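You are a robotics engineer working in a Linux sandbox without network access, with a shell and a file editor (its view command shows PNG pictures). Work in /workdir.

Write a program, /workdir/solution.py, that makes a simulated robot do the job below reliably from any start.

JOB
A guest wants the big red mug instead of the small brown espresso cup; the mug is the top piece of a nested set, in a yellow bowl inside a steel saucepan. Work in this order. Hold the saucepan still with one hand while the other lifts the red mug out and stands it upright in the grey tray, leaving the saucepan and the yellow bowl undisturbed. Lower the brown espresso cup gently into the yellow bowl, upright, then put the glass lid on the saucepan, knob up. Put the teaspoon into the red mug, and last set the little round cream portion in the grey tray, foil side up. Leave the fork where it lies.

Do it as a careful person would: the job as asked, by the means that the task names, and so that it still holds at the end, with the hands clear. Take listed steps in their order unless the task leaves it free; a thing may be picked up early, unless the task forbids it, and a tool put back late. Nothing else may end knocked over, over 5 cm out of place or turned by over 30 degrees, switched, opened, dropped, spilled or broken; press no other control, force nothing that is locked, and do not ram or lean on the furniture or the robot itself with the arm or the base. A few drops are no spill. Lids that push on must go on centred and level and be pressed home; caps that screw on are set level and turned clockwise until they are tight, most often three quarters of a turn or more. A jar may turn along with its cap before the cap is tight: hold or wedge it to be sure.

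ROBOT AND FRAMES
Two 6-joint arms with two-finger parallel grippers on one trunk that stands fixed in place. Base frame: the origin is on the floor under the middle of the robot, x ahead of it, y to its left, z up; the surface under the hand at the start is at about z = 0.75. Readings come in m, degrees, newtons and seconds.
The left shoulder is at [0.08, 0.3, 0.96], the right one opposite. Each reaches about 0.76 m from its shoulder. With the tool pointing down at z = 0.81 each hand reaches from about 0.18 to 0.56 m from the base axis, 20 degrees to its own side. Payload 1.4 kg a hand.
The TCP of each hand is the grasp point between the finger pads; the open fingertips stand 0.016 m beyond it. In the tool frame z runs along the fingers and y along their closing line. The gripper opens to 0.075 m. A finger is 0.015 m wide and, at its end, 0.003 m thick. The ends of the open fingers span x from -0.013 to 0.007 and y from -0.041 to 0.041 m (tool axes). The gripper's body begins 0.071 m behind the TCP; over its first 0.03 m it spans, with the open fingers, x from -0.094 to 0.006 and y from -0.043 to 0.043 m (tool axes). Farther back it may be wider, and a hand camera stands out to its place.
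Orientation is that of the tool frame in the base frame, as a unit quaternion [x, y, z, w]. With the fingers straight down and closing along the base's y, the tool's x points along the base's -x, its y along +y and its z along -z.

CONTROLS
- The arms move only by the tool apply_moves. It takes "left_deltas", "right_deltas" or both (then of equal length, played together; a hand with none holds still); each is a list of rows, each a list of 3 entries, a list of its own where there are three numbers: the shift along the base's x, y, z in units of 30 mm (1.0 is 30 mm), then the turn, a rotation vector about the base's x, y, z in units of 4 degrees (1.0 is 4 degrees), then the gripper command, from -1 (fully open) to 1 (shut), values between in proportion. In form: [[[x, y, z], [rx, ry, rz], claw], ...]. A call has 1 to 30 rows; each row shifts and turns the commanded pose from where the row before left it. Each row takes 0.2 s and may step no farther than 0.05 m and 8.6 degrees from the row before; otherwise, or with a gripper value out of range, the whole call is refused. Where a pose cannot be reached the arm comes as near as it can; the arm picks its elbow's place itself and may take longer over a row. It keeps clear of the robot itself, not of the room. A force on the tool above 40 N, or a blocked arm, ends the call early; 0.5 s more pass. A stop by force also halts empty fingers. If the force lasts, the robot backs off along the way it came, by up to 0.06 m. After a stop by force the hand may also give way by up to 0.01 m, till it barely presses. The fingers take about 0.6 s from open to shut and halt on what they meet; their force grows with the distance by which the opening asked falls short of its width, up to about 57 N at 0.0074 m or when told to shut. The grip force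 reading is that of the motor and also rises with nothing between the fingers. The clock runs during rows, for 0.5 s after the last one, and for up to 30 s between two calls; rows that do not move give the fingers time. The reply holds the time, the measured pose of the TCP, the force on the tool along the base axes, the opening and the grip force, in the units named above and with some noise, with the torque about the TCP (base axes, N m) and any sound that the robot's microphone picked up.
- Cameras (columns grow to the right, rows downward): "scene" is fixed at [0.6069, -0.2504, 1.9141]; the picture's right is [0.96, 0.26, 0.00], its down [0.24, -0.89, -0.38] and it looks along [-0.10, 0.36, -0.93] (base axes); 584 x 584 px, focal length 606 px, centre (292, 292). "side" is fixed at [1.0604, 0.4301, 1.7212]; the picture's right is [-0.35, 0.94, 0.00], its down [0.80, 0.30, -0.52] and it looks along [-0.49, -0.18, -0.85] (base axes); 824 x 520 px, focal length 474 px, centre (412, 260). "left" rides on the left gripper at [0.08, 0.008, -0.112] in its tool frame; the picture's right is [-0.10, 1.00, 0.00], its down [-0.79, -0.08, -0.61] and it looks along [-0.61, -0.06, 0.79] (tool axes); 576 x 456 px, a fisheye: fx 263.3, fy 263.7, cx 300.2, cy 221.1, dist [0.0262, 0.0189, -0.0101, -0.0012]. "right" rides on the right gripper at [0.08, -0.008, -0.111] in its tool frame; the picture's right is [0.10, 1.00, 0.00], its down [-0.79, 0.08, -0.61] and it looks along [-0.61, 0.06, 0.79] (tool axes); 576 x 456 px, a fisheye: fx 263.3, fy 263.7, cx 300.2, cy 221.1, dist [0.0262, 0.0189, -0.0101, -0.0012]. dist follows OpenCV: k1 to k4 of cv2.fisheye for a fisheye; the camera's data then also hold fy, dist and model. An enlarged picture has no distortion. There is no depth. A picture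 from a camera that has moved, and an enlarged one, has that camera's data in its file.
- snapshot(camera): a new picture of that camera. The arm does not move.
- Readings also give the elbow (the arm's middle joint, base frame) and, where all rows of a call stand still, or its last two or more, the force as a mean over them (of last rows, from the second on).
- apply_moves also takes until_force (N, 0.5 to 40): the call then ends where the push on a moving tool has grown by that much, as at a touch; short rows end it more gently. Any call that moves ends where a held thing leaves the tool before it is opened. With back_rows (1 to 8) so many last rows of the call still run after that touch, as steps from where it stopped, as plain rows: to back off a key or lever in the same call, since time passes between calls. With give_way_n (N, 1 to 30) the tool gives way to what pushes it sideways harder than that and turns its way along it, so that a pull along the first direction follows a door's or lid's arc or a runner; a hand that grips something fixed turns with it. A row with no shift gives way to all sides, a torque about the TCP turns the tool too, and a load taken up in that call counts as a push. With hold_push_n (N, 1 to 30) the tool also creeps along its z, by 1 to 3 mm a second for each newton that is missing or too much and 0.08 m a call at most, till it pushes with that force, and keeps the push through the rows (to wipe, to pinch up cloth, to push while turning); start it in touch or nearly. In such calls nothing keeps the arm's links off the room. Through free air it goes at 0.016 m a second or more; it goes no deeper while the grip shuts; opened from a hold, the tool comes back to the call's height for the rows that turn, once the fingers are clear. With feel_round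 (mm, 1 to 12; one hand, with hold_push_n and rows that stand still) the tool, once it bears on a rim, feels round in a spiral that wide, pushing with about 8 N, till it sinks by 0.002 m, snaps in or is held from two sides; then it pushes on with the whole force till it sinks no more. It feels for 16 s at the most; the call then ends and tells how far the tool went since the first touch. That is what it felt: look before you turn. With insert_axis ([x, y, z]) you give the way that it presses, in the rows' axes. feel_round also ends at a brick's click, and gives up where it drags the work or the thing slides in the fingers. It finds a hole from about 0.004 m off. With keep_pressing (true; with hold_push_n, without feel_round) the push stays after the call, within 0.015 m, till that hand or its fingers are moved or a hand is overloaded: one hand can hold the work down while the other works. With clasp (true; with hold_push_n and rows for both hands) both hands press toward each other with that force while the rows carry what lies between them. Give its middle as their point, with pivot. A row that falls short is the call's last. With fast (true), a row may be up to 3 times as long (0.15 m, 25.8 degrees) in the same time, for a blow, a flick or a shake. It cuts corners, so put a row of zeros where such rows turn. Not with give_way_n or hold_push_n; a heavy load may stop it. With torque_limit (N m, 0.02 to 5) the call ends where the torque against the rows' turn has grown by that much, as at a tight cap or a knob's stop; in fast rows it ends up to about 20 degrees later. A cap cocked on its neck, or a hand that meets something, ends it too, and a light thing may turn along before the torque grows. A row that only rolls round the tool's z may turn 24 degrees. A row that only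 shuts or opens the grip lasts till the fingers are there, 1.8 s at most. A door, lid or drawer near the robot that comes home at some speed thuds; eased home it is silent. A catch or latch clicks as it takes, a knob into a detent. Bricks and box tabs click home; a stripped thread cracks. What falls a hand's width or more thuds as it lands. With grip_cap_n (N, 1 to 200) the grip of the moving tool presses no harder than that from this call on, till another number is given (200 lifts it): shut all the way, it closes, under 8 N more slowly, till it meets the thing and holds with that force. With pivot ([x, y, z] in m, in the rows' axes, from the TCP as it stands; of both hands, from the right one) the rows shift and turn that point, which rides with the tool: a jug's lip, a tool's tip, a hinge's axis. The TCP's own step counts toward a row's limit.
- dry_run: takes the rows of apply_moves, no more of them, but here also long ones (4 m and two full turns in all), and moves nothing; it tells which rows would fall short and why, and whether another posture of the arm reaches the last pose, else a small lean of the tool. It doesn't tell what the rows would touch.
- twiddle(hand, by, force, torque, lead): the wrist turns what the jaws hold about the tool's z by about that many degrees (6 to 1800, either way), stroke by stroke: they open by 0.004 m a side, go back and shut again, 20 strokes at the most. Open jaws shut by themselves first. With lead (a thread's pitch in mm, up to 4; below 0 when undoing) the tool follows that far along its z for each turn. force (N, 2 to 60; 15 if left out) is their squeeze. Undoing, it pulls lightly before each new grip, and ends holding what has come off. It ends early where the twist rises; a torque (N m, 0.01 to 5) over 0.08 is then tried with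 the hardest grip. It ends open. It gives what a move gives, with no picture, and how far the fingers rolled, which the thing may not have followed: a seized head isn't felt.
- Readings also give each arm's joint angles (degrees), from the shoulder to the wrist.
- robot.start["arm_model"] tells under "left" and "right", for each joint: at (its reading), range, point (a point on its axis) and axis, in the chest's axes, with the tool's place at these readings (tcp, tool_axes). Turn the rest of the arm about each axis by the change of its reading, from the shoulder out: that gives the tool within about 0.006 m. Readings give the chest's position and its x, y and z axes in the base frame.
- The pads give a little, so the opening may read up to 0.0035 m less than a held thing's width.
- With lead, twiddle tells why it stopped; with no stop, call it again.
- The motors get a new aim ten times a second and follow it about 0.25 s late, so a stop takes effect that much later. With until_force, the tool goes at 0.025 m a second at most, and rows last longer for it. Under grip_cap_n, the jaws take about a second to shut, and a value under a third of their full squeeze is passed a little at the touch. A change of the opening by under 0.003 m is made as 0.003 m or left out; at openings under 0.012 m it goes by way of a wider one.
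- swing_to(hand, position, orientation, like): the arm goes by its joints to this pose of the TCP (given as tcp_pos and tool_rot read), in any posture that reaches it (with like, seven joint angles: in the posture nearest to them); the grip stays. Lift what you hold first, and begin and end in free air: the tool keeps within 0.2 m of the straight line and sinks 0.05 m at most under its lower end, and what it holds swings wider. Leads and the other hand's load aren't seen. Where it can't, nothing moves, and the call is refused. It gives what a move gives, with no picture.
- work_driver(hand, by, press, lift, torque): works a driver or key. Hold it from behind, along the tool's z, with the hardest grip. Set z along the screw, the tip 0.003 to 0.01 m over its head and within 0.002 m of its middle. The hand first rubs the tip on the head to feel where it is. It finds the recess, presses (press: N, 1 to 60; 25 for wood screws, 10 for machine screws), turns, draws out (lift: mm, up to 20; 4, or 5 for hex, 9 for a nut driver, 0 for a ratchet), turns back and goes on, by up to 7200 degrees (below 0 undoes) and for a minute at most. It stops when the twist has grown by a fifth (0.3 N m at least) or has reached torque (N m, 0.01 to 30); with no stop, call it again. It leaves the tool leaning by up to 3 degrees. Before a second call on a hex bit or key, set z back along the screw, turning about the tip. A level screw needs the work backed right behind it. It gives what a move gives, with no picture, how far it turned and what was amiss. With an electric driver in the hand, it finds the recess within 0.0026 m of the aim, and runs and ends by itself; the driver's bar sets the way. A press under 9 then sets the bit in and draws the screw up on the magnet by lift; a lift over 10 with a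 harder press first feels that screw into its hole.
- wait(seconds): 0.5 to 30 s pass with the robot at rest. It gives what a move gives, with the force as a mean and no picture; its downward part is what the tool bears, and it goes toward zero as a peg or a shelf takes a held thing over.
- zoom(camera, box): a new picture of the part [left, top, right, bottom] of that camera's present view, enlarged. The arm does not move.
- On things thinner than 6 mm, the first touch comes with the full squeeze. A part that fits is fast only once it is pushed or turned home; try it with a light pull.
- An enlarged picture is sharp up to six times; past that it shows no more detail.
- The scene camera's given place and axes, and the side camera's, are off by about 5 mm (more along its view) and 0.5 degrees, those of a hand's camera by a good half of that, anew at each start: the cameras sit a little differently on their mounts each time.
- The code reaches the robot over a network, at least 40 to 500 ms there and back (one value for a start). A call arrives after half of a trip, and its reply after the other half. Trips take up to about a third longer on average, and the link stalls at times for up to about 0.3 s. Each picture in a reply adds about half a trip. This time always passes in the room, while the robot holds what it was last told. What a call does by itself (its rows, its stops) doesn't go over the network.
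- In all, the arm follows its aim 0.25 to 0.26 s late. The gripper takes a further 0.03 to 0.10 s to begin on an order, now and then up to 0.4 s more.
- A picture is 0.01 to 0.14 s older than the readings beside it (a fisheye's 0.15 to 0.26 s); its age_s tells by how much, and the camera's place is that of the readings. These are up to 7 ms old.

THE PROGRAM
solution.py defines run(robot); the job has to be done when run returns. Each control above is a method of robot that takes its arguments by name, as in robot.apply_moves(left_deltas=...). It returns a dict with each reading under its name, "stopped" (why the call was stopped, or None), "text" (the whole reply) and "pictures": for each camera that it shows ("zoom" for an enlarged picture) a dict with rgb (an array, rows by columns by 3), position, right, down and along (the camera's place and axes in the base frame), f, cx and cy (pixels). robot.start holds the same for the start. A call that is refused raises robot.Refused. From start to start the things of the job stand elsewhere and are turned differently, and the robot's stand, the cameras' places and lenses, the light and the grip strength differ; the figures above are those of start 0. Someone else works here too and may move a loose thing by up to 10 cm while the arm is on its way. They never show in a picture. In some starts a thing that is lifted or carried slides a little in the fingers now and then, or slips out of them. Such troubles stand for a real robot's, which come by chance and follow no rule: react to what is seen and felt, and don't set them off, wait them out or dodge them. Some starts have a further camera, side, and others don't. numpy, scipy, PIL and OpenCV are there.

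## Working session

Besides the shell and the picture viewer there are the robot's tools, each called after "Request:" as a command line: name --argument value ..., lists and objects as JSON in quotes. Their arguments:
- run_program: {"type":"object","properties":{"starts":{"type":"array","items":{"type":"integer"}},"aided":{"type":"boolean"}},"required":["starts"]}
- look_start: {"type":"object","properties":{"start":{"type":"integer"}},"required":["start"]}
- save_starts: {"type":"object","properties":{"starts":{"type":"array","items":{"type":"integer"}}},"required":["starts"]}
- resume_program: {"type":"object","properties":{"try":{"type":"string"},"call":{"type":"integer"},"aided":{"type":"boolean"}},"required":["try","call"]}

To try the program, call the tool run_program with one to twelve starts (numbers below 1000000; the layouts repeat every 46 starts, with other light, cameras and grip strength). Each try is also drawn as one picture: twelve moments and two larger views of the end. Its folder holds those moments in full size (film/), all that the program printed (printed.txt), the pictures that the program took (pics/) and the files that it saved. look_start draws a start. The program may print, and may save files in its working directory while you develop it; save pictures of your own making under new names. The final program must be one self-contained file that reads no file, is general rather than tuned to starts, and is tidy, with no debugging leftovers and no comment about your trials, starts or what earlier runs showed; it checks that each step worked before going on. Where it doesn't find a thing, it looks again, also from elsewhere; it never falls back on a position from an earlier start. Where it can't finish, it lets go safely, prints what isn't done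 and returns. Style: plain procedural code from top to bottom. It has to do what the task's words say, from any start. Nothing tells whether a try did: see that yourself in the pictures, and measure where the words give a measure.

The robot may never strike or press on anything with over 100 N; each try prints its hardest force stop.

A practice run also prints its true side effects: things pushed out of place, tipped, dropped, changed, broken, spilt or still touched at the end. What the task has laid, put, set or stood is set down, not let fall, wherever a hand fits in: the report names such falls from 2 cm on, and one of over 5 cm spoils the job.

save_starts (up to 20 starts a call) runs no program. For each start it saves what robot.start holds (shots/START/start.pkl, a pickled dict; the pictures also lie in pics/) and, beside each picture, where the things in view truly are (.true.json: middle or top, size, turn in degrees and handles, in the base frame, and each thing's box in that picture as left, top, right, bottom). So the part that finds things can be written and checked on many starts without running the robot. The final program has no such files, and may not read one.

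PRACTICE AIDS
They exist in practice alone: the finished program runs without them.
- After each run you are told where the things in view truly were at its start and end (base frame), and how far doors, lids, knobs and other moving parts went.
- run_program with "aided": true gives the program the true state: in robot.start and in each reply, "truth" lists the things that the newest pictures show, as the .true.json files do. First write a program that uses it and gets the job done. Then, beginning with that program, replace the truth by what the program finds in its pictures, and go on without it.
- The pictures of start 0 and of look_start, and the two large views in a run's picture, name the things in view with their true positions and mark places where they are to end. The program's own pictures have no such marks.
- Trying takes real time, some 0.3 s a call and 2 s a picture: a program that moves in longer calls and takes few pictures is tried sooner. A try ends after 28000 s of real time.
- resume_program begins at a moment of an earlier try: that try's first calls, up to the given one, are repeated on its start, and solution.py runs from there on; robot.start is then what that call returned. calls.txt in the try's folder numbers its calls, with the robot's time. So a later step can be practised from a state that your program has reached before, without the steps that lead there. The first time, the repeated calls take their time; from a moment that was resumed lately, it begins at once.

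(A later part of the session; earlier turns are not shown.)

View /workdir/runs/024_start33/film/05_111s.png

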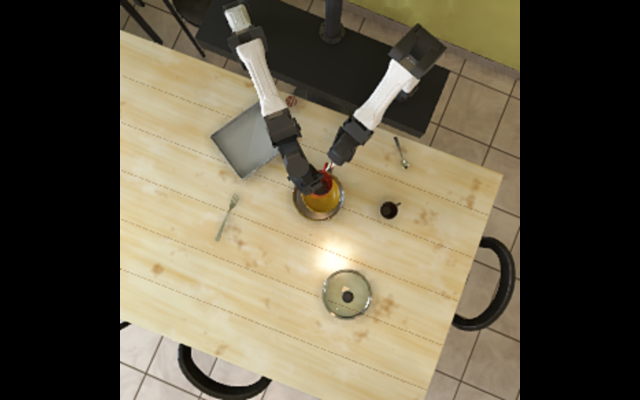

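```bash
cd /workdir; ls; ls dev; wc -l dev/p*.py; cat dev/p1_base.py dev/p2_move.py
```

```text
dev
dev_old1
dev_old2
dev_old3
pics
runs
shots
solution.py
start0
build.py
cal0.npy
data.py
dbg.py
ed.py
env.py
g1.png
g2.png
grid.py
gt.py
kin.py
lib.py
logs.py
mont.py
mot0.py
old
p1_base.py
p2_move.py
p3_see.py
p3b_find.py
p4_plan.py
p5_grips.py
p6_job.py
pick.py
show.py
show.sh
tab.py
tab.txt
x_collect.py
x_dry.py
x_lift.py
x_spoon.py
  151 dev/p1_base.py
  137 dev/p2_move.py
  211 dev/p3_see.py
  305 dev/p3b_find.py
  192 dev/p4_plan.py
   97 dev/p5_grips.py
  303 dev/p6_job.py
    6 dev/pick.py
 1402 total
"""Swap the red mug for the espresso cup in the nested set, then serve spoon and cream.

The fixed cameras find the things; each hand's own camera then guides the last centimetres.
Poses are 4 x 4 matrices in the base frame, lengths are in metres.
"""
import cv2
import numpy as np
from scipy.spatial.transform import Rotation

TABLE = 0.75
OPEN = 0.075
SIDE = {'left': 1, 'right': -1}

NOW = {}       # the newest readings
HAND = {}      # what is known of each hand: its aim, its errors, what it holds
THING = {}     # pose of each thing that has been found
ROBOT = None


class Trouble(Exception):
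    """A step went wrong and has to be begun again."""


# ---------------------------------------------------------------- geometry

def shift(x=0., y=0., z=0.):
    x, y, z = np.broadcast_arrays(x, y, z)
    T = np.tile(np.eye(4), x.shape + (1, 1))
    T[..., :3, 3] = np.stack([x, y, z], -1)
    return T


def turn(vector):
    vector = np.asarray(vector, float)
    T = np.tile(np.eye(4), vector.shape[:-1] + (1, 1))
    T[..., :3, :3] = Rotation.from_rotvec(vector.reshape(-1, 3)).as_matrix().reshape(vector.shape + (3,))
    return T


def pose_of(position, quaternion):
    return shift(*position) @ turn(Rotation.from_quat(quaternion).as_rotvec())


def spin(axis, degrees):
    return turn(np.multiply.outer(np.radians(degrees), np.eye(3)['xyz'.index(axis)]))


def nudge(T, by):
    """T shifted by the first three numbers and turned about its own origin by the last three."""
    by = np.asarray(by, float)
    moved = turn(by[..., 3:]) @ T
    moved[..., :3, 3] = T[..., :3, 3] + by[..., :3]
    return moved


def gap(A, B):
    """The six numbers that nudge A to B."""
    R = B[..., :3, :3] @ np.swapaxes(A[..., :3, :3], -1, -2)
    vector = Rotation.from_matrix(R.reshape(-1, 3, 3)).as_rotvec().reshape(R.shape[:-1])
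    return np.concatenate([B[..., :3, 3] - A[..., :3, 3], vector], -1)


def apply(T, points):
    return points @ np.swapaxes(T[..., :3, :3], -1, -2) + T[..., None, :3, 3]


def length(v):
    return np.linalg.norm(v, axis=-1)


def tilt(T):
    return np.degrees(np.arccos(np.clip(T[..., 2, 2], -1, 1)))


def heading(T):
    return np.degrees(np.arctan2(T[..., 1, 0], T[..., 0, 0]))


def levelled(T):
    axis = np.cross(T[..., :3, 2], [0, 0, 1])
    axis = axis * (np.radians(tilt(T)) / (length(axis) + 1e-12))[..., None]
    return nudge(T, np.concatenate([0 * axis, axis], -1))


def combos(*values):
    return [v.ravel() for v in np.meshgrid(*values, indexing='ij')]


def ring(radius, z, count=72):
    a = np.arange(count) * 2 * np.pi / count
    return np.c_[radius * np.cos(a), radius * np.sin(a), np.full(count, z)]


def pointing(towards, pitch):
    """Tool axes with the fingers swung from straight down by pitch toward a compass direction."""
    return spin('z', towards) @ spin('y', 180 - np.asarray(pitch, float))


# ---------------------------------------------------------------- arm model
# Joints: bearing, shoulder, elbow, wrist pitch, wrist yaw, roll.

SHOULDER_OUT, UPPER_ARM, FOREARM, WRIST = .02, .264, .2522, .074
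WRIST_TO_TCP = np.array([.044, 0, .1664])
LOWEST = np.radians([-140, -88, 6, -74.2, -88, -118])
HIGHEST = np.radians([140, 118, 161, 101.8, 88, 118])


def arm_base(hand):
    return np.array([.06, .3 * SIDE[hand], .96])


def swung(hand, degrees):
    """A turn about the arm's first joint."""
    return shift(*arm_base(hand)) @ spin('z', degrees) @ shift(*-arm_base(hand))


def arm_points(hand, q):
    """Shoulder, elbow, wrist joint and wrist centre."""
    lean = np.cumsum(q[..., 1:4], -1)
    links = np.array([UPPER_ARM, FOREARM, WRIST])
    zero = 0 * lean[..., :1]
    out = SHOULDER_OUT + np.cumsum(np.concatenate([zero, links * np.sin(lean)], -1), -1)
    up = np.cumsum(np.concatenate([zero, links * np.cos(lean)], -1), -1)
    return arm_base(hand) + np.stack([out * np.cos(q[..., :1]), out * np.sin(q[..., :1]), up], -1)


def forward(hand, q):
    d = np.degrees(q)
    T = spin('z', d[..., 0]) @ spin('y', d[..., 1:4].sum(-1)) @ spin('x', d[..., 4]) @ spin('z', d[..., 5])
    T[..., :3, 3] = arm_points(hand, q)[..., 3, :] + T[..., :3, :3] @ WRIST_TO_TCP
    return T


def inverse(hand, T):
    """Joint angles for tool poses, and how far (radians) they are from the nearest limit."""
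    R = T[..., :3, :3]
    centre = T[..., :3, 3] - R @ WRIST_TO_TCP - arm_base(hand)
    bearing = np.arctan2(centre[..., 1], centre[..., 0])
    c, s = np.cos(bearing)[..., None], np.sin(bearing)[..., None]
    ahead, across = c * R[..., 0, :] + s * R[..., 1, :], c * R[..., 1, :] - s * R[..., 0, :]
    lean = np.arctan2(ahead[..., 2], R[..., 2, 2]) % (2 * np.pi)
    out = length(centre[..., :2]) - SHOULDER_OUT - WRIST * np.sin(lean)
    up = centre[..., 2] - WRIST * np.cos(lean)
    cosine = (out ** 2 + up ** 2 - UPPER_ARM ** 2 - FOREARM ** 2) / (2 * UPPER_ARM * FOREARM)
    elbow = np.arccos(np.clip(cosine, -1, np.cos(LOWEST[2])))
    shoulder = np.arctan2(out, up) - np.arctan2(FOREARM * np.sin(elbow), UPPER_ARM + FOREARM * np.cos(elbow))
    q = np.stack([bearing, shoulder, elbow, lean - shoulder - elbow, -np.arcsin(np.clip(across[..., 2], -1, 1)),
                  np.arctan2(across[..., 0], across[..., 1])], -1)
    spare = np.minimum(q - LOWEST, HIGHEST - q)
    spare[..., 2] = np.minimum(HIGHEST[2] - elbow, 1.2 * (np.cos(LOWEST[2]) - cosine))
    return q, spare.min(-1)


# ---------------------------------------------------------------- moving
# The joints are soft and stick, so the aim leads each joint by its friction and by the sag of the load.

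SOFTNESS = np.array([0, 1 / 80, 1 / 65, 1 / 15, 0, 0])    # radians per N m
PLAY = .17    # degrees by which the first joint trails its motor


def call(control, **arguments):
    reply = getattr(ROBOT, control)(**arguments)
    NOW.update(reply)
    dbg_call(control, arguments, reply)  # DBG
    return reply


def motor_pose(hand):
    return pose_of(NOW[hand + '_tcp_pos'], NOW[hand + '_tool_rot'])


def reading(hand):
    return swung(hand, -PLAY * HAND[hand]['way'][0]) @ motor_pose(hand)


def corrected(hand, T):
    """A tool pose as read, corrected by what the hand's camera has shown."""
    return shift(*HAND[hand]['offset']) @ T @ HAND[hand]['twist']


def tool(hand):
    return corrected(hand, reading(hand))


def as_read(hand, T):
    return shift(*-HAND[hand]['offset']) @ T @ HAND[hand]['twist'].T


def opening(hand):
    return NOW[hand + '_gripper_width']


def wake(hand):
    HAND[hand] = dict(aim=motor_pose(hand), bias=np.zeros(6), way=np.zeros(6), claw=-1., load=0.,
                      offset=np.zeros(3), twist=np.eye(4), mount=np.eye(4), gauged=.5, holds=None, grip=None)


def sag(hand, q, load):
    """How far each joint gives under a load (N) at the tool."""
    out = length(arm_points(hand, q)[..., :2] - arm_base(hand)[:2])
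    lever = np.zeros_like(q)
    lever[..., 1:4] = length(forward(hand, q)[..., None, :2, 3] - arm_base(hand)[:2]) - out[..., :3]
    return SOFTNESS * lever * np.asarray(load)[..., None]


def lead(hand, q, way, load):
    """How far each joint's aim must lie beyond the angle that it is to reach."""
    reach = length(forward(hand, q)[..., :2, 3] - arm_base(hand)[:2])
    friction = np.radians([.17 + PLAY, .2, .25, .17, .25, .22]) + np.multiply.outer(reach, np.radians([0, .8, 0, 0, 0, 0]))
    return friction * way - sag(hand, q, load)


def drive(hand, path, free=True, load=None, **options):
    """Play a path, one pose a row. In free air the error that is left goes into the next aim."""
    h = HAND[hand]
    wanted = as_read(hand, path)
    q = np.clip(inverse(hand, wanted)[0], LOWEST, HIGHEST)
    last = inverse(hand, reading(hand))[0]
    ways = []
    for k in range(len(q)):
        ahead = q[min(k + 1, len(q) - 1)] - last
        moving = np.abs(ahead) > 8e-4
        h['way'] = np.where(moving, np.sign(ahead), h['way'])
        last = np.where(moving, q[k], last)
        ways.append(h['way'])
    loads = np.linspace(h['load'], h['load'] if load is None else load, len(q) + 1)[1:]
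    h['load'] = loads[-1]
    biased = np.clip(inverse(hand, nudge(wanted, h['bias']))[0], LOWEST, HIGHEST)
    rows = []
    for aim in forward(hand, np.clip(biased + lead(hand, q, np.array(ways), loads), LOWEST, HIGHEST)):
        step = gap(h['aim'], aim)
        parts = int(max(length(step[:3]) / .048, length(step[3:]) / .145)) + 1
        rows += [[(step[:3] / parts / .03).tolist(), (np.degrees(step[3:]) / parts / 4).tolist(), h['claw']]] * parts
        h['aim'] = aim
    for first in range(0, len(rows), 30):
        reply = call('apply_moves', **{hand + '_deltas': rows[first:first + 30]}, **options)
        if reply['stopped'] or any('out of reach' in key for key in reply):
            h.update(aim=motor_pose(hand), bias=np.zeros(6))
            if reply['stopped']:
                h['way'] = np.zeros(6)
                raise Trouble(reply['stopped'])
            h['aim'] = forward(hand, inverse(hand, reading(hand))[0] + lead(hand, q[-1], h['way'], h['load']))
            return
    miss = gap(reading(hand), forward(hand, q[-1]))
    dbg_drive(hand, len(rows), miss, free)  # DBG
    if free:
        h['bias'] = np.clip(h['bias'] + miss, [-.03] * 3 + [-.08] * 3, [.03] * 3 + [.08] * 3)


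def eased(distance, angle, step):
    """Fractions of a move, row by row, that begin and end slowly."""
    rows = int(np.ceil(1.4 * max(distance / step, angle / (4 * step)))) + 1
    return .5 - .5 * np.cos(np.pi * np.arange(1, rows + 1) / rows)


def line(start, end, step):
    whole = gap(start, end)
    return nudge(start, np.outer(eased(length(whole[:3]), length(whole[3:]), step), whole))


def settle(hand, target, within):
    """Make up what is left of a move. If that doesn't help, the hand is touching something and stops pushing."""
    bias, miss = HAND[hand]['bias'], gap(tool(hand), target)
    for _ in range(3):
        if length(miss[:3]) < within and length(miss[3:]) < 15 * within:
            return
        drive(hand, line(tool(hand), target, .006))
        before, miss = miss[:3], gap(tool(hand), target)
        if length(miss[:3]) > .005 and miss[:3] @ before > .7 * before @ before:
            break
    if length(miss[:3]) > within:
        HAND[hand]['bias'] = bias
    if length(miss[:3]) > max(.012, within):
        raise Trouble('the %s hand does not get where it is sent' % hand)


def glide(hand, target, step=.012, within=.002):
    """Go straight to a pose through free air."""
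    drive(hand, line(tool(hand), target, step))
    settle(hand, target, within)


def set_jaws(hand, width, force=200):
    h = HAND[hand]
    h['claw'] = float(np.clip(1 - 2 * width / OPEN, -1, 1))
    if call('apply_moves', **{hand + '_deltas': [[[0, 0, 0], [0, 0, 0], h['claw']]]}, grip_cap_n=force)['stopped']:
        h.update(aim=motor_pose(hand), bias=np.zeros(6), way=np.zeros(6))
    dbg('jaws', hand, width, opening(hand), NOW[hand + '_grasp_force'])  # DBG
```

```bash
cd /workdir; cat dev/p3_see.py dev/p3b_find.py
```

```text
# ---------------------------------------------------------------- fitting outlines to pictures
# Each thing's frame has its origin on its underside and its x along its handle (the spoon's: toward its bowl).
# A shape is a list of parts. A part is a set of points, whose outline in the picture is an edge of a given tone.

TONES = {'dark': (-.33, -.33, -.33), 'red': (1, -1.2, 0), 'grey': (-.8, 0, 1), 'yellow': (.4, .6, -1.3), 'any': None}


def part(points, tone, solid=True, keep=lambda p, eye: p[:, 0] < 9):
    return np.array(points, float), tone, solid, keep


def mirrored(half):
    return np.r_[half, np.array(half)[::-1] * [1, -1, 1]]


def rings(*profile):
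    return np.concatenate([ring(radius, z) for radius, z in profile])


def facing(points, eye):
    """1 for points of a round thing on the eye's side, -1 on the far side; more the higher the eye is."""
    return points[:, :2] @ eye[:2] / length(points[:, :2]) / length(eye[:2]) + 1.5 * eye[2] / length(eye)


def rectangle(x, y, z):
    return mirrored([(x, y - .006, z), (x - .006, y, z), (.006 - x, y, z), (-x, y - .006, z)])


FINGER = np.array([(-.04, .0375, -.034), (-.022, .0375, -.004), (-.008, .0375, .0095), (.004, .0375, .012),
                   (.004, .0405, .0158), (.004, .042, .011), (.004, .0437, .004), (.004, .0455, -.005),
                   (.004, .048, -.013), (.004, .051, -.021), (.004, .056, -.032), (.004, .0595, -.042),
                   (.004, .063, -.056)])
PAN_HANDLE = mirrored([(.1, .0085, .078), (.15, .01, .083), (.2, .0113, .087), (.248, .012, .092), (.257, .008, .093),
                       (.261, .002, .093)])
SPOON_HANDLE = mirrored([(.023, .003, .007), (.003, .004, .009), (-.025, .0056, .007), (-.0595, .0075, .003),
                         (-.0645, .0035, .002)])
SHAPES = {
    'fingers': [part(FINGER * [1, side, 1], 'dark', False, lambda p, eye: (p[:, 0] > .003) | (np.abs(p[:, 0] + .022) < .008))
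                for side in (1, -1)],
    'pan': [part(ring(.0885, .0915), 'any'), part(PAN_HANDLE, 'any', False, lambda p, eye: p[:, 0] > .115)],
    'bowl': [part(ring(.069, .059), 'yellow')],
    'mug': [part(rings((.0396, .094), (.0396, .04)), 'red', keep=lambda p, eye: p[:, 2] > .06),
            part(ring(.0358, .095), 'any', keep=lambda p, eye: p[:, 2] < eye[2] - .02)],
    'cup': [part(ring(.029, .06), 'dark'), part(ring(.032, .0595), 'any')],
    'lid': [part(rings((.0803, 0), (.088, .0095), (.09, .0115)), 'any',
                 keep=lambda p, eye: ((p[:, 2] < 1e-4) | (p[:, 2] > .009)) & (facing(p, eye) > -.4)),
            part(ring(.0817, .014), 'any', keep=lambda p, eye: facing(p, eye) > .2),
            part(rings((.012, .058), (.0185, .0565), (.0203, .054), (.019, .051), (.011, .044)), 'dark',
                 keep=lambda p, eye: p[:, 2] > .048)],
    'cream': [part(rings((.0208, .019), (.0145, .001)), 'any')],
    'spoon': [part(SPOON_HANDLE, 'any', False, lambda p, eye: p[:, 0] < .018),
              *2 * [part(ring(1, .008) * [.0205, .0135, 1] + [.044, 0, 0], 'any')]],    # the bowl tells it from a fork
    'tray': [part(rectangle(.102, .1125, .028), 'grey')],
}


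def as_view(picture):
    """A picture with its camera's pose and lens."""
    T = shift(*picture['position'])
    T[:3, :3] = Rotation.from_matrix(np.c_[picture['right'], picture['down'], picture['along']]).as_matrix()
    rgb = np.asarray(picture['rgb'], np.float32)
    return dict(T=T, rgb=rgb, focal=np.array([picture['f'], picture.get('fy', picture['f'])]),
                centre=np.array([picture['cx'], picture['cy']]) - .5, seen=np.ones(rgb.shape[:2], np.uint8),
                dist=picture['dist'] if picture.get('model') == 'fisheye' else None)


def project(view, points):
    local = (points - view['T'][:3, 3]) @ view['T'][:3, :3]
    if view['dist'] is None:
        return view['centre'] + view['focal'] * local[..., :2] / np.maximum(local[..., 2:], 1e-3)
    off = np.hypot(local[..., :1], local[..., 1:2]) + 1e-9
    angle = np.arctan2(off, local[..., 2:])
    bent = angle * np.polyval([*view['dist'][::-1], 1], np.minimum(angle * angle, 1.6))
    return view['centre'] + view['focal'] * local[..., :2] * (bent / off)


def sample(image, pixels):
    pixels = np.clip(pixels, -9, 9999).astype(np.float32)
    return cv2.remap(image, pixels[..., 0], pixels[..., 1], cv2.INTER_LINEAR)


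def outline(points, eye):
    """The points that bound a convex solid as seen from eye, in order."""
    ahead = points.mean(0) - eye
    flat = (points - eye) @ np.linalg.svd(ahead[None])[2][1:].T / ((points - eye) @ ahead)[:, None]
    return points[cv2.convexHull(flat.astype(np.float32), returnPoints=False)[:, 0]]


def spaced(corners, spacing):
    loop = np.r_[corners, corners[:1]]
    run = np.r_[0, np.cumsum(length(np.diff(loop, axis=0)))]
    return np.stack([np.interp(np.arange(0, run[-1], spacing), run, axis) for axis in loop.T], -1)


def hide(view, T, points):
    """Mark what a convex solid covers in the picture."""
    edge = spaced(outline(apply(T, points), view['T'][:3, 3]), .005)
    edge = [np.clip(project(view, edge), -3000, 3000).astype(np.int32)]
    cv2.fillPoly(view['seen'], edge, 0)
    cv2.polylines(view['seen'], edge, True, 0, 7)


def trace(view, name, T, count):
    """Points spread over the shape's outline, with their outward normals in the picture and their tones."""
    eye = apply(np.linalg.inv(T), view['T'][None, :3, 3])[0]
    found = []
    for corners, tone, solid, keep in SHAPES[name]:
        points = spaced(outline(corners, eye) if solid else corners, .0005)
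        pixels = project(view, apply(T, points))
        along = np.roll(pixels, -1, 0) - np.roll(pixels, 1, 0)
        normals = along[:, ::-1] * [1, -1] / (length(along)[:, None] + 1e-9)
        normals *= np.sign(((pixels - pixels.mean(0)) * normals).sum())
        shown = np.where(sample(view['seen'], pixels[None])[0], 1, .3)
        found.append((points, normals, np.full(len(points), tone), length(along) * keep(points, eye) * shown))
    points, normals, tones, extent = (np.concatenate(column) for column in zip(*found))
    chosen = np.searchsorted(np.cumsum(extent), (np.arange(count) + .5) / count * extent.sum())
    return points[chosen], normals[chosen], tones[chosen]


def contrast(step, tone):
    """How much a change of colour, from outside to inside, looks like an edge of this tone."""
    if TONES[tone] is not None:
        return np.maximum(step @ np.float32(TONES[tone]), 0)
    mean = step.mean(-1, keepdims=True)
    return np.sqrt(mean[..., 0] ** 2 + 2 * ((step - mean) ** 2).sum(-1))


def compass(normals):
    return np.round(np.arctan2(normals[:, 1], normals[:, 0]) * 8 / np.pi).astype(int) % 16


def edge_maps(view, tones, directions):
    """For each tone and each of 16 outward directions, how clear an edge there is at each pixel."""
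    smooth = cv2.GaussianBlur(view['rgb'], (0, 0), 1.)
    level = smooth.mean(-1, keepdims=True) + 25
    dx, dy = (cv2.Sobel(smooth, -1, *order) / (-3 * level) for order in ((1, 0), (0, 1)))
    maps = {}
    for tone, k in set(zip(tones, directions)):
        c, s = float(np.cos(k * np.pi / 8)), float(np.sin(k * np.pi / 8))
        clear = np.maximum(contrast(c * dx + s * dy, tone) - contrast(s * dx - c * dy, 'any'), 0)
        maps[tone, k] = clear / (clear + .08)
    return maps


def sensitivity(view, T, points, normals, sigma):
    """Pixels that each outline point moves outward for one sigma of each of the pose's six numbers."""
    moved = project(view, apply(nudge(T, np.diag(sigma) * .01), points)) - project(view, apply(T, points))
    return (moved * normals).sum(-1).T * 100


def search(view, name, guess, sigma):
    """The likeliest offsets (in sigmas) from the guess, found by trying many and improving the best."""
    points, normals, tones = trace(view, name, guess, 80)
    directions = compass(normals)
    maps = edge_maps(view, tones, directions)
    J = sensitivity(view, guess, points, normals, sigma)
    chance = np.random.default_rng(0)
    crowd = np.r_[np.zeros((1, 6)), chance.normal(size=(9000, 6))][:, None]
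    for blur, stride in ((4, 5), (3, 3), (2, 2), (1, 1.2), (1, 0)):
        pixels = project(view, apply(nudge(guess, crowd.reshape(-1, 6) * sigma), points))
        seen = sample(view['seen'], pixels)
        score = 0
        for (tone, k), clear in maps.items():
            these = (tones == tone) & (directions == k)
            spread = cv2.blur(cv2.dilate(clear, np.ones((2 * blur - 1,) * 2)), (2 * blur - 1,) * 2)
            score = score + (sample(spread, pixels[:, these]) * seen[:, these]).sum(1)
        score = (score + .25 * (1 - seen).sum(1)) / len(points)
        score = score.reshape(crowd.shape[:2]) - .006 * (crowd ** 2).sum(-1)
        best = crowd[np.arange(len(crowd)), score.argmax(1)][np.argsort(-score.max(1))[:40]]
        scatter = np.linalg.inv(J.T @ J / len(J) / (stride / 2 + 1e-6) ** 2 + 4 * np.eye(6))
        crowd = best[:, None] + np.r_[np.zeros((1, 6)), chance.normal(size=(50, 6)) @ np.linalg.cholesky(scatter).T]
    return best


def refine(view, name, guess, sigma, offset):
    """Draw the outline onto the nearest edges. Returns the pose and the share of the outline that lies on one."""
    smooth = cv2.GaussianBlur(view['rgb'], (0, 0), .8)
    across = np.arange(-6, 6.01, .5)
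    for reach in (3, 3, 2, 2, 1.5, 1.5, 1.5):
        T = nudge(guess, offset * sigma)
        points, normals, tones = trace(view, name, T, 200)
        pixels = project(view, apply(T, points))[:, None] + normals[:, None] * across[:, None]
        seen = sample(view['seen'], pixels)[:, 6:-6].min(1) > 0
        colours = sample(smooth, pixels)
        steps = (colours[:, :-4] - colours[:, 4:]) / (colours.mean((1, 2), keepdims=True) + 25)
        strength = np.zeros(steps.shape[:2])
        for tone in set(tones):
            strength[tones == tone] = contrast(steps[tones == tone], tone)
        before, here, after = strength[:, :-2], strength[:, 1:-1], strength[:, 2:]
        peaks = (here >= before) & (here > after)
        places = across[3:-3] + .25 * peaks * (before - after) / np.minimum(before - 2 * here + after, -1e-9)
        choice = np.arange(len(points)), (peaks * here * np.exp(-.5 * (places / reach) ** 2)).argmax(1)
        miss, clear = places[choice], (peaks * here)[choice]
        weight = seen * clear / (clear + .05) / (1 + (2 * miss / reach) ** 2) * 80 / len(points)
        J = sensitivity(view, T, points, normals, sigma)
        offset = offset + np.linalg.solve(J.T * weight @ J + np.eye(6), J.T * weight @ miss - offset)
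    beside = normals[:, None, ::-1] * [1, -1]
    on_edge = pixels[:, 12:13] + normals[:, None] * miss[:, None, None]
    crossed = contrast((sample(smooth, on_edge + beside) - sample(smooth, on_edge - beside))[:, 0], 'any')
    clear = clear - crossed / (colours.mean((1, 2)) + 25)
    good = seen * np.clip(clear / .06, 0, 1) * np.clip(2 - np.abs(miss), 0, 1)
    dbg_fit(view, name, pixels[:, 12], seen, good, miss)  # DBG
    return nudge(guess, offset * sigma), good.sum() / max(seen.sum(), .3 * len(seen))


def fit(view, name, guess, across, height, lean, yaw):
    """The pose of a shape near a guess that may be off by these amounts (m, m, degrees, degrees), and its quality."""
    sigma = np.r_[across, across, height, np.radians([lean, lean, yaw])]
    return refine(view, name, guess, sigma, search(view, name, guess, sigma)[0])


# ---------------------------------------------------------------- looking with a hand's camera

BULK = {
    'mug': rings((.04, 0), (.04, .095)), 'cup': rings((.024, 0), (.032, .03), (.032, .06)),
    'lid': rings((.081, 0), (.091, .012), (.06, .024)), 'cream': rings((.015, 0), (.021, .019)),
    'pan': rings((.085, 0), (.089, .092)),
    'spoon': mirrored([(-.065, .008, .002), (.065, .014, .008)]),
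}
HAS_YAW = ('pan', 'spoon', 'tray')


def hide_hand(view, T, width):
    """Mark what the fingers and the gripper's body cover."""
    for side in (1, -1):
        finger = [(.004, 0, .016), (.004, .003, .016), (-.008, 0, .014), (-.09, 0, -.066), (.004, 0, -.07),
                  (.004, .026, -.05), (.004, .028, -.07)]
        hide(view, T, (np.array(finger) + [0, width / 2, 0]) * [1, side, 1])
    hide(view, T, np.c_[tuple(combos([-.09, .008], [-.06, .06], [-.062, -.1]))])
    hide(view, T, np.c_[tuple(combos([-.07, -.012], [-.035, .035], [-.1, -.2]))])


def hide_held(view, hand, T):
    """Mark what the thing in a hand at the pose T covers."""
    name = HAND[hand]['holds']
    if name == 'lid':    # only its band: the glass is clear
        solids = apply(spin('z', np.arange(0, 360, 20)), mirrored([(.075, .014, 0), (.09, .016, .012), (.077, .014, .015)]))
    else:
        solids = [points for points, *_ in SHAPES[name]] if name == 'spoon' else [BULK[name]] if name else []
    for points in solids:
        hide(view, T @ np.linalg.inv(HAND[hand]['grip']), points)


def hand_view(hand, picture, but=None):
    """A hand camera's picture, placed by the corrected tool pose, with the hand and what it holds masked."""
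    view, h = as_view(picture), HAND[hand]
    view['T'] = tool(hand) @ h['mount'] @ np.linalg.inv(motor_pose(hand)) @ view['T']
    if view['dist'] is not None:
        view['seen'] = cv2.circle(0 * view['seen'], tuple(int(c) for c in view['centre']), 282, 1, -1)
    hide_hand(view, tool(hand), opening(hand))
    if h['holds'] != but:
        hide_held(view, hand, tool(hand))
    return view


def carried(hand):
    return tool(hand) @ np.linalg.inv(HAND[hand]['grip'])


def gauge_mount(hand, picture):
    """Find how the camera really sits, from the outline of the open fingers."""
    found, quality = fit(as_view(picture), 'fingers', motor_pose(hand), .003, .003, .3, .3)
    dbg('mount', hand, np.round(gap(motor_pose(hand), found)[:3] * 1e3, 1), quality)  # DBG
    if quality > HAND[hand]['gauged']:
        HAND[hand].update(mount=np.linalg.inv(found) @ motor_pose(hand), gauged=quality)


def glance(camera):
    return call('snapshot', camera=camera)['pictures'][camera]


def locate(hand, picture, name, doubt, height_known=False):
    """Correct the hand's pose, which may be off by doubt (m), from a thing that it sees. Returns the correction."""
    height, lean = (.0002, .3) if height_known else (.75 * doubt, 200 * doubt + .4)
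    found, quality = fit(hand_view(hand, picture), name, THING[name], doubt, height, lean,
                         (250 * doubt + 1) * (name in HAS_YAW))
    before = tool(hand)
    dbg_look(hand, name, picture, THING[name], found, quality, doubt)  # DBG
    if quality < (.5 if doubt > .01 else .3):
        raise Trouble('the %s hand does not see the %s where it was' % (hand, name))
    if quality < .5:    # partly covered from so near
        return 0.
    really = THING[name] @ np.linalg.inv(found) @ before
    if length(gap(reading(hand), really)[:3]) > .055 or length(gap(reading(hand), really)[3:]) > .25:
        raise Trouble('the %s is not where it was' % name)
    HAND[hand]['offset'] = really[:3, 3] - reading(hand)[:3, 3]
    HAND[hand]['twist'] = np.linalg.inv(shift(*HAND[hand]['offset']) @ reading(hand)) @ really
    return length(gap(THING[name], found)[:3])


def in_sight(hand, tools, name):
    """The share of a thing's outline that the hand's camera sees past the fingers and their load at these poses."""
    start = ROBOT.start
    view = as_view(start['pictures'][hand])
    first = pose_of(start[hand + '_tcp_pos'], start[hand + '_tool_rot'])
    view['seen'] = cv2.circle(0 * view['seen'], tuple(int(c) for c in view['centre']), 260, 1, -1)
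    view['seen'][:20] = 0
    hide_hand(view, first, opening(hand))
    hide_held(view, hand, first)
    points = apply(first @ np.linalg.inv(tools) @ THING[name], SHAPES[name][0][0])
    return sample(view['seen'], project(view, points.reshape(-1, *points.shape[-2:]))).mean(-1)


def check_hold(hand, picture, doubt):
    """Find how the held thing sits in the fingers."""
    name = HAND[hand]['holds']
    found, quality = fit(hand_view(hand, picture, name), name, carried(hand), doubt, doubt, 1000 * doubt,
                         1000 * doubt * (name in HAS_YAW))
    dbg_look(hand, name, picture, carried(hand), found, quality, -doubt)  # DBG
    if quality > .5:
        HAND[hand]['grip'] = np.linalg.inv(found) @ tool(hand)
    return quality > .5


# ---------------------------------------------------------------- looking with the fixed cameras

TOPS = {'pan': .09, 'mug': .095, 'tray': .028, 'lid': .012, 'cup': .06, 'cream': .019, 'spoon': .005}
SPAN = {'pan': .55, 'tray': .4}    # width of an enlarged view, for the larger things
NESTED = {'mug': .028, 'cup': .017, 'lid': .087}    # height over the table when in or on the pan
LEANS = {'mug': 11, 'cup': 4, 'lid': 2}    # degrees by which it may lean there
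EMPTY = {}    # how the mug looks before the spoon goes in
RISE = {}    # how much higher each fixed camera is than given
HANDLES = {'mug': ([.048, .056, .064, .07, .073], [.078, .077, .074, .067, .055], .007),    # radii, heights, half width
           'cup': ([.038, .044, .05, .053, .054], [.049, .048, .045, .04, .033], .003)}


def fixed_view(camera, picture):
    """A fixed camera's picture with the arms masked."""
    view = as_view(picture)
    view['T'][2, 3] += RISE.get(camera, 0.)
    for hand in SIDE:
        hide_hand(view, tool(hand), opening(hand))
        joints = arm_points(hand, inverse(hand, tool(hand))[0])
        for k in range(3):
            hide(view, np.eye(4), (joints[k:k + 2, None] + ring(.045, 0, 8)).reshape(-1, 3))
    return view


def zoom_on(camera, centre, size):
    """An enlarged view of a fixed camera, size (m) wide."""
    whole = as_view(ROBOT.start['pictures'][camera])
    half = whole['focal'][0] * size / 2 / length(centre - whole['T'][:3, 3])
    corner = np.clip(project(whole, centre) - half, 0, np.array(whole['rgb'].shape[1::-1]) - 2 * half)
    box = [int(edge) for edge in np.r_[corner, corner + 2 * half]]
    return fixed_view(camera, call('zoom', camera=camera, box=box)['pictures']['zoom'])


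def on_level(view, T, z, top):
    """The pose slid along the line of sight to its top (m above its origin) until its origin is at the height z."""
    ray = apply(T, np.array([[0, 0, top]]))[0] - view['T'][:3, 3]
    return shift(*ray * (z - T[2, 3]) / ray[2]) @ T


def from_above(hand, doubt):
    """Correct the hand's place from where the scene camera sees what it holds."""
    name, guess = HAND[hand]['holds'], carried(hand)
    view = zoom_on('scene', guess[:3, 3], .3)
    found, quality = fit(view, name, guess, doubt, .01, 1.5, 0)
    found = on_level(view, found, guess[2, 3], TOPS[name])
    dbg_look(hand, name, None, guess, found, quality, doubt)  # DBG
    if quality > .5:
        HAND[hand]['offset'] += gap(guess, found)[:3]
    return quality > .5


def apart(A, B):
    """The distance between two poses as seen from above."""
    return length(A[..., :2, 3] - B[..., :2, 3])


def in_pan(name):
    return name in THING and 'pan' in THING and apart(THING[name], THING['pan']) < .05


def in_tray(T, inset=0.):
    return (np.abs((np.linalg.inv(THING['tray']) @ T)[:2, 3]) < np.array([.098, .108]) - inset).all()


def level(name, T):
    """The height of a thing's underside when it stands at this place."""
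    if name in NESTED and apart(T, THING['pan']) < .05:
        return TABLE + NESTED[name]
    return TABLE + .003 * (name != 'tray' and 'tray' in THING and in_tray(T))


def plan_view(view, z, step):
    """The picture laid flat on the level z, as a camera high above would see it."""
    x, y = np.meshgrid(np.arange(.1, 1., step), np.arange(.8, -.6, -step))
    pixels = project(view, np.stack([x, y, 0 * x + z], -1))
    rows, columns = np.nonzero(sample(view['seen'], pixels))
    used = np.s_[rows.min():rows.max() + 1, columns.min():columns.max() + 1]
    return dict(rgb=sample(view['rgb'], pixels[used]), seen=sample(view['seen'], pixels[used]), x=x[used], y=y[used],
                T=shift(1e-5, 0, 100) @ spin('x', 180), focal=np.full(2, 100 / step), centre=np.zeros(2), dist=None)


def spot(view, name, step):
    """The poses at which most of a thing's outline lies on edges of a picture, the likeliest first."""
    for other in set(BULK) & set(THING) - {name, 'pan' if name == 'mug' else ''}:
        if name not in ('pan', 'tray'):
            hide(view, THING[other], BULK[other])
    plan = plan_view(view, TABLE + TOPS[name], step)
    (height, width), border = plan['x'].shape, int(.27 / step)
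    tones = {tone for _, tone, _, _ in SHAPES[name]}
    maps = edge_maps(plan, *combos(list(tones), range(16)))
    maps = {key: np.pad(clear * plan['seen'], border) for key, clear in maps.items()}
    best, yaws = np.zeros((2, height, width), np.float32)
    for yaw in np.arange(0, 360, 3) if name in HAS_YAW else [0]:
        points, normals, tones = trace(plan, name, spin('z', yaw), 60)
        pixels = np.round(project(plan, apply(spin('z', yaw), points))).astype(int) + border
        score = sum(maps[tone, k][v:v + height, u:u + width] for (u, v), tone, k in zip(pixels, tones, compass(normals)))
        yaws[score > best] = yaw
        best = np.maximum(best, score)
    poses = []
    for _ in range(3):
        k = np.unravel_index(best.argmax(), best.shape)
        poses.append(shift(plan['x'][k], plan['y'][k], TABLE) @ spin('z', yaws[k]))
        dbg_spot(best[k] / 60)  # DBG
        best[np.hypot(plan['x'] - plan['x'][k], plan['y'] - plan['y'][k]) < .04] = 0
    return [on_level(view, T, level(name, T), TOPS[name]) for T in poses]


def handle_yaw(view, name, T):
    """The turn at which a strip that leaves the wall differs most from what lies beside it."""
    radii, heights, half = HANDLES[name]
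    k, across = combos(range(5), [-half - .014, -half / 3, 0, half / 3, half + .014])
    yaws = np.arange(0, 360, 3)
    pixels = project(view, apply(T @ spin('z', yaws), np.c_[np.take(radii, k), across, np.take(heights, k)]))
    colours = np.log(sample(view['rgb'], pixels) + 20).reshape(len(yaws), 5, 5, 3)
    steps = colours[:, :, 1:4].mean(2, keepdims=True) - colours[:, :, ::4]
    return yaws[contrast(steps, SHAPES[name][0][1]).mean((1, 2)).argmax()]


def examine(camera, name, guess):
    """A thing's pose from an enlarged picture of the place where it should be, or None if it isn't there."""
    view = zoom_on(camera, guess[:3, 3] + [0, 0, TOPS[name]], SPAN.get(name, .26))
    if name == 'pan' and in_pan('lid'):
        hide(view, THING['lid'], BULK['lid'] * [1.1, 1.1, 1])
    nested = name in NESTED and apart(guess, THING['pan']) < .06
    height, lean = .004 if camera in RISE else .015, LEANS[name] if nested else .5
    start = THING['pan'] @ shift(z=NESTED[name]) if nested and name == 'mug' else levelled(guess)
    fits = [fit(view, name, start @ spin('z', yaw), .008, height, lean, 4 * (name in HAS_YAW))
            for yaw in ((0, 90) if name == 'tray' else (0,))]
    found, quality = max(fits, key=lambda both: both[1])
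    dbg_look(camera, name, None, guess, on_level(view, found, level(name, found), TOPS[name]), quality, .008)  # DBG
    if quality < (.5 if name in ('pan', 'mug', 'lid') else .65):
        return None
    if name == 'pan' and camera not in RISE:    # its size in the picture tells how far off the camera is
        RISE[camera] = TABLE - found[2, 3]
        return examine(camera, name, shift(z=RISE[camera]) @ found)
    found = on_level(view, found if nested else levelled(found), level(name, found), TOPS[name])
    if name in HANDLES:
        found = found @ spin('z', handle_yaw(view, name, found))
    return found


def guesses(name):
    """Where to look for a thing, and with which camera: where it was, then all over, ever more closely."""
    cameras = [camera for camera in ('scene', 'side') if camera in ROBOT.start['pictures']]
    if name in THING:
        yield 'scene', THING[name]
    for camera in cameras:
        if name != 'spoon':    # too thin for the whole picture
            for guess in spot(fixed_view(camera, glance(camera)), name, .002):
                yield camera, guess
        for x, y in zip(*combos([.33, .66], [.45, .12, -.25])):
            for guess in spot(zoom_on(camera, np.array([x, y, TABLE]), .5), name, .001)[:2]:
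                yield camera, guess


def find(name):
    for camera, guess in guesses(name):
        found = examine(camera, name, guess)
        if found is not None:
            THING[name] = found
            return
    raise Trouble('the %s is nowhere to be seen' % name)


def bowl_lean():
    """The level part of the bowl's axis: on its narrow foot the bowl leans against the pan's wall."""
    foot = THING['pan'] @ shift(z=.005)
    found, quality = fit(zoom_on('scene', foot[:3, 3] + [0, 0, .06], .26), 'bowl', foot, .001, .001, 9, 0)
    dbg_look('scene', 'bowl', None, foot, found, quality, .014)  # DBG
    if quality < .5:
        raise Trouble('the bowl is not to be seen in the pan')
    return found[:3, 2] * [1, 1, 0]


def mug_mouth():
    """What the scene camera sees within the mug's rim, a millimetre to the pixel."""
    rim = THING['mug'][:3, 3] + [0, 0, TOPS['mug']]
    view = zoom_on('scene', rim, .26)
    x, y = np.meshgrid(*2 * [np.arange(-.033, .0335, .001)])
    colours = sample(cv2.GaussianBlur(view['rgb'], (0, 0), 1.5), project(view, rim + np.stack([x, y, 0 * x], -1)))
    return np.log(colours + 20) * (np.hypot(x, y) < .033)[..., None]


def hidden(name):
    """Whether an arm, the lid or the mug keeps the scene camera from seeing a thing where it was."""
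    if name not in THING:
        return False
    view = fixed_view('scene', ROBOT.start['pictures']['scene'])
    top = project(view, apply(THING[name], SHAPES[name][0][0]))
    covered = name == 'cup' and in_pan('cup') and in_pan('lid')
    return covered or sample(view['seen'], top[None]).mean() < .6


def spoon_in_mug():
    """Whether the spoon was let go on end, and a good part of the mug's mouth looks different since."""
    if not {'spoon', 'mug'} <= set(THING) or tilt(THING['spoon']) < 40:
        return False
    changed = (length(mug_mouth() - EMPTY['mouth']) > .15).mean()
    dbg('mouth', '%.2f' % changed)  # DBG
    return changed > .11
```

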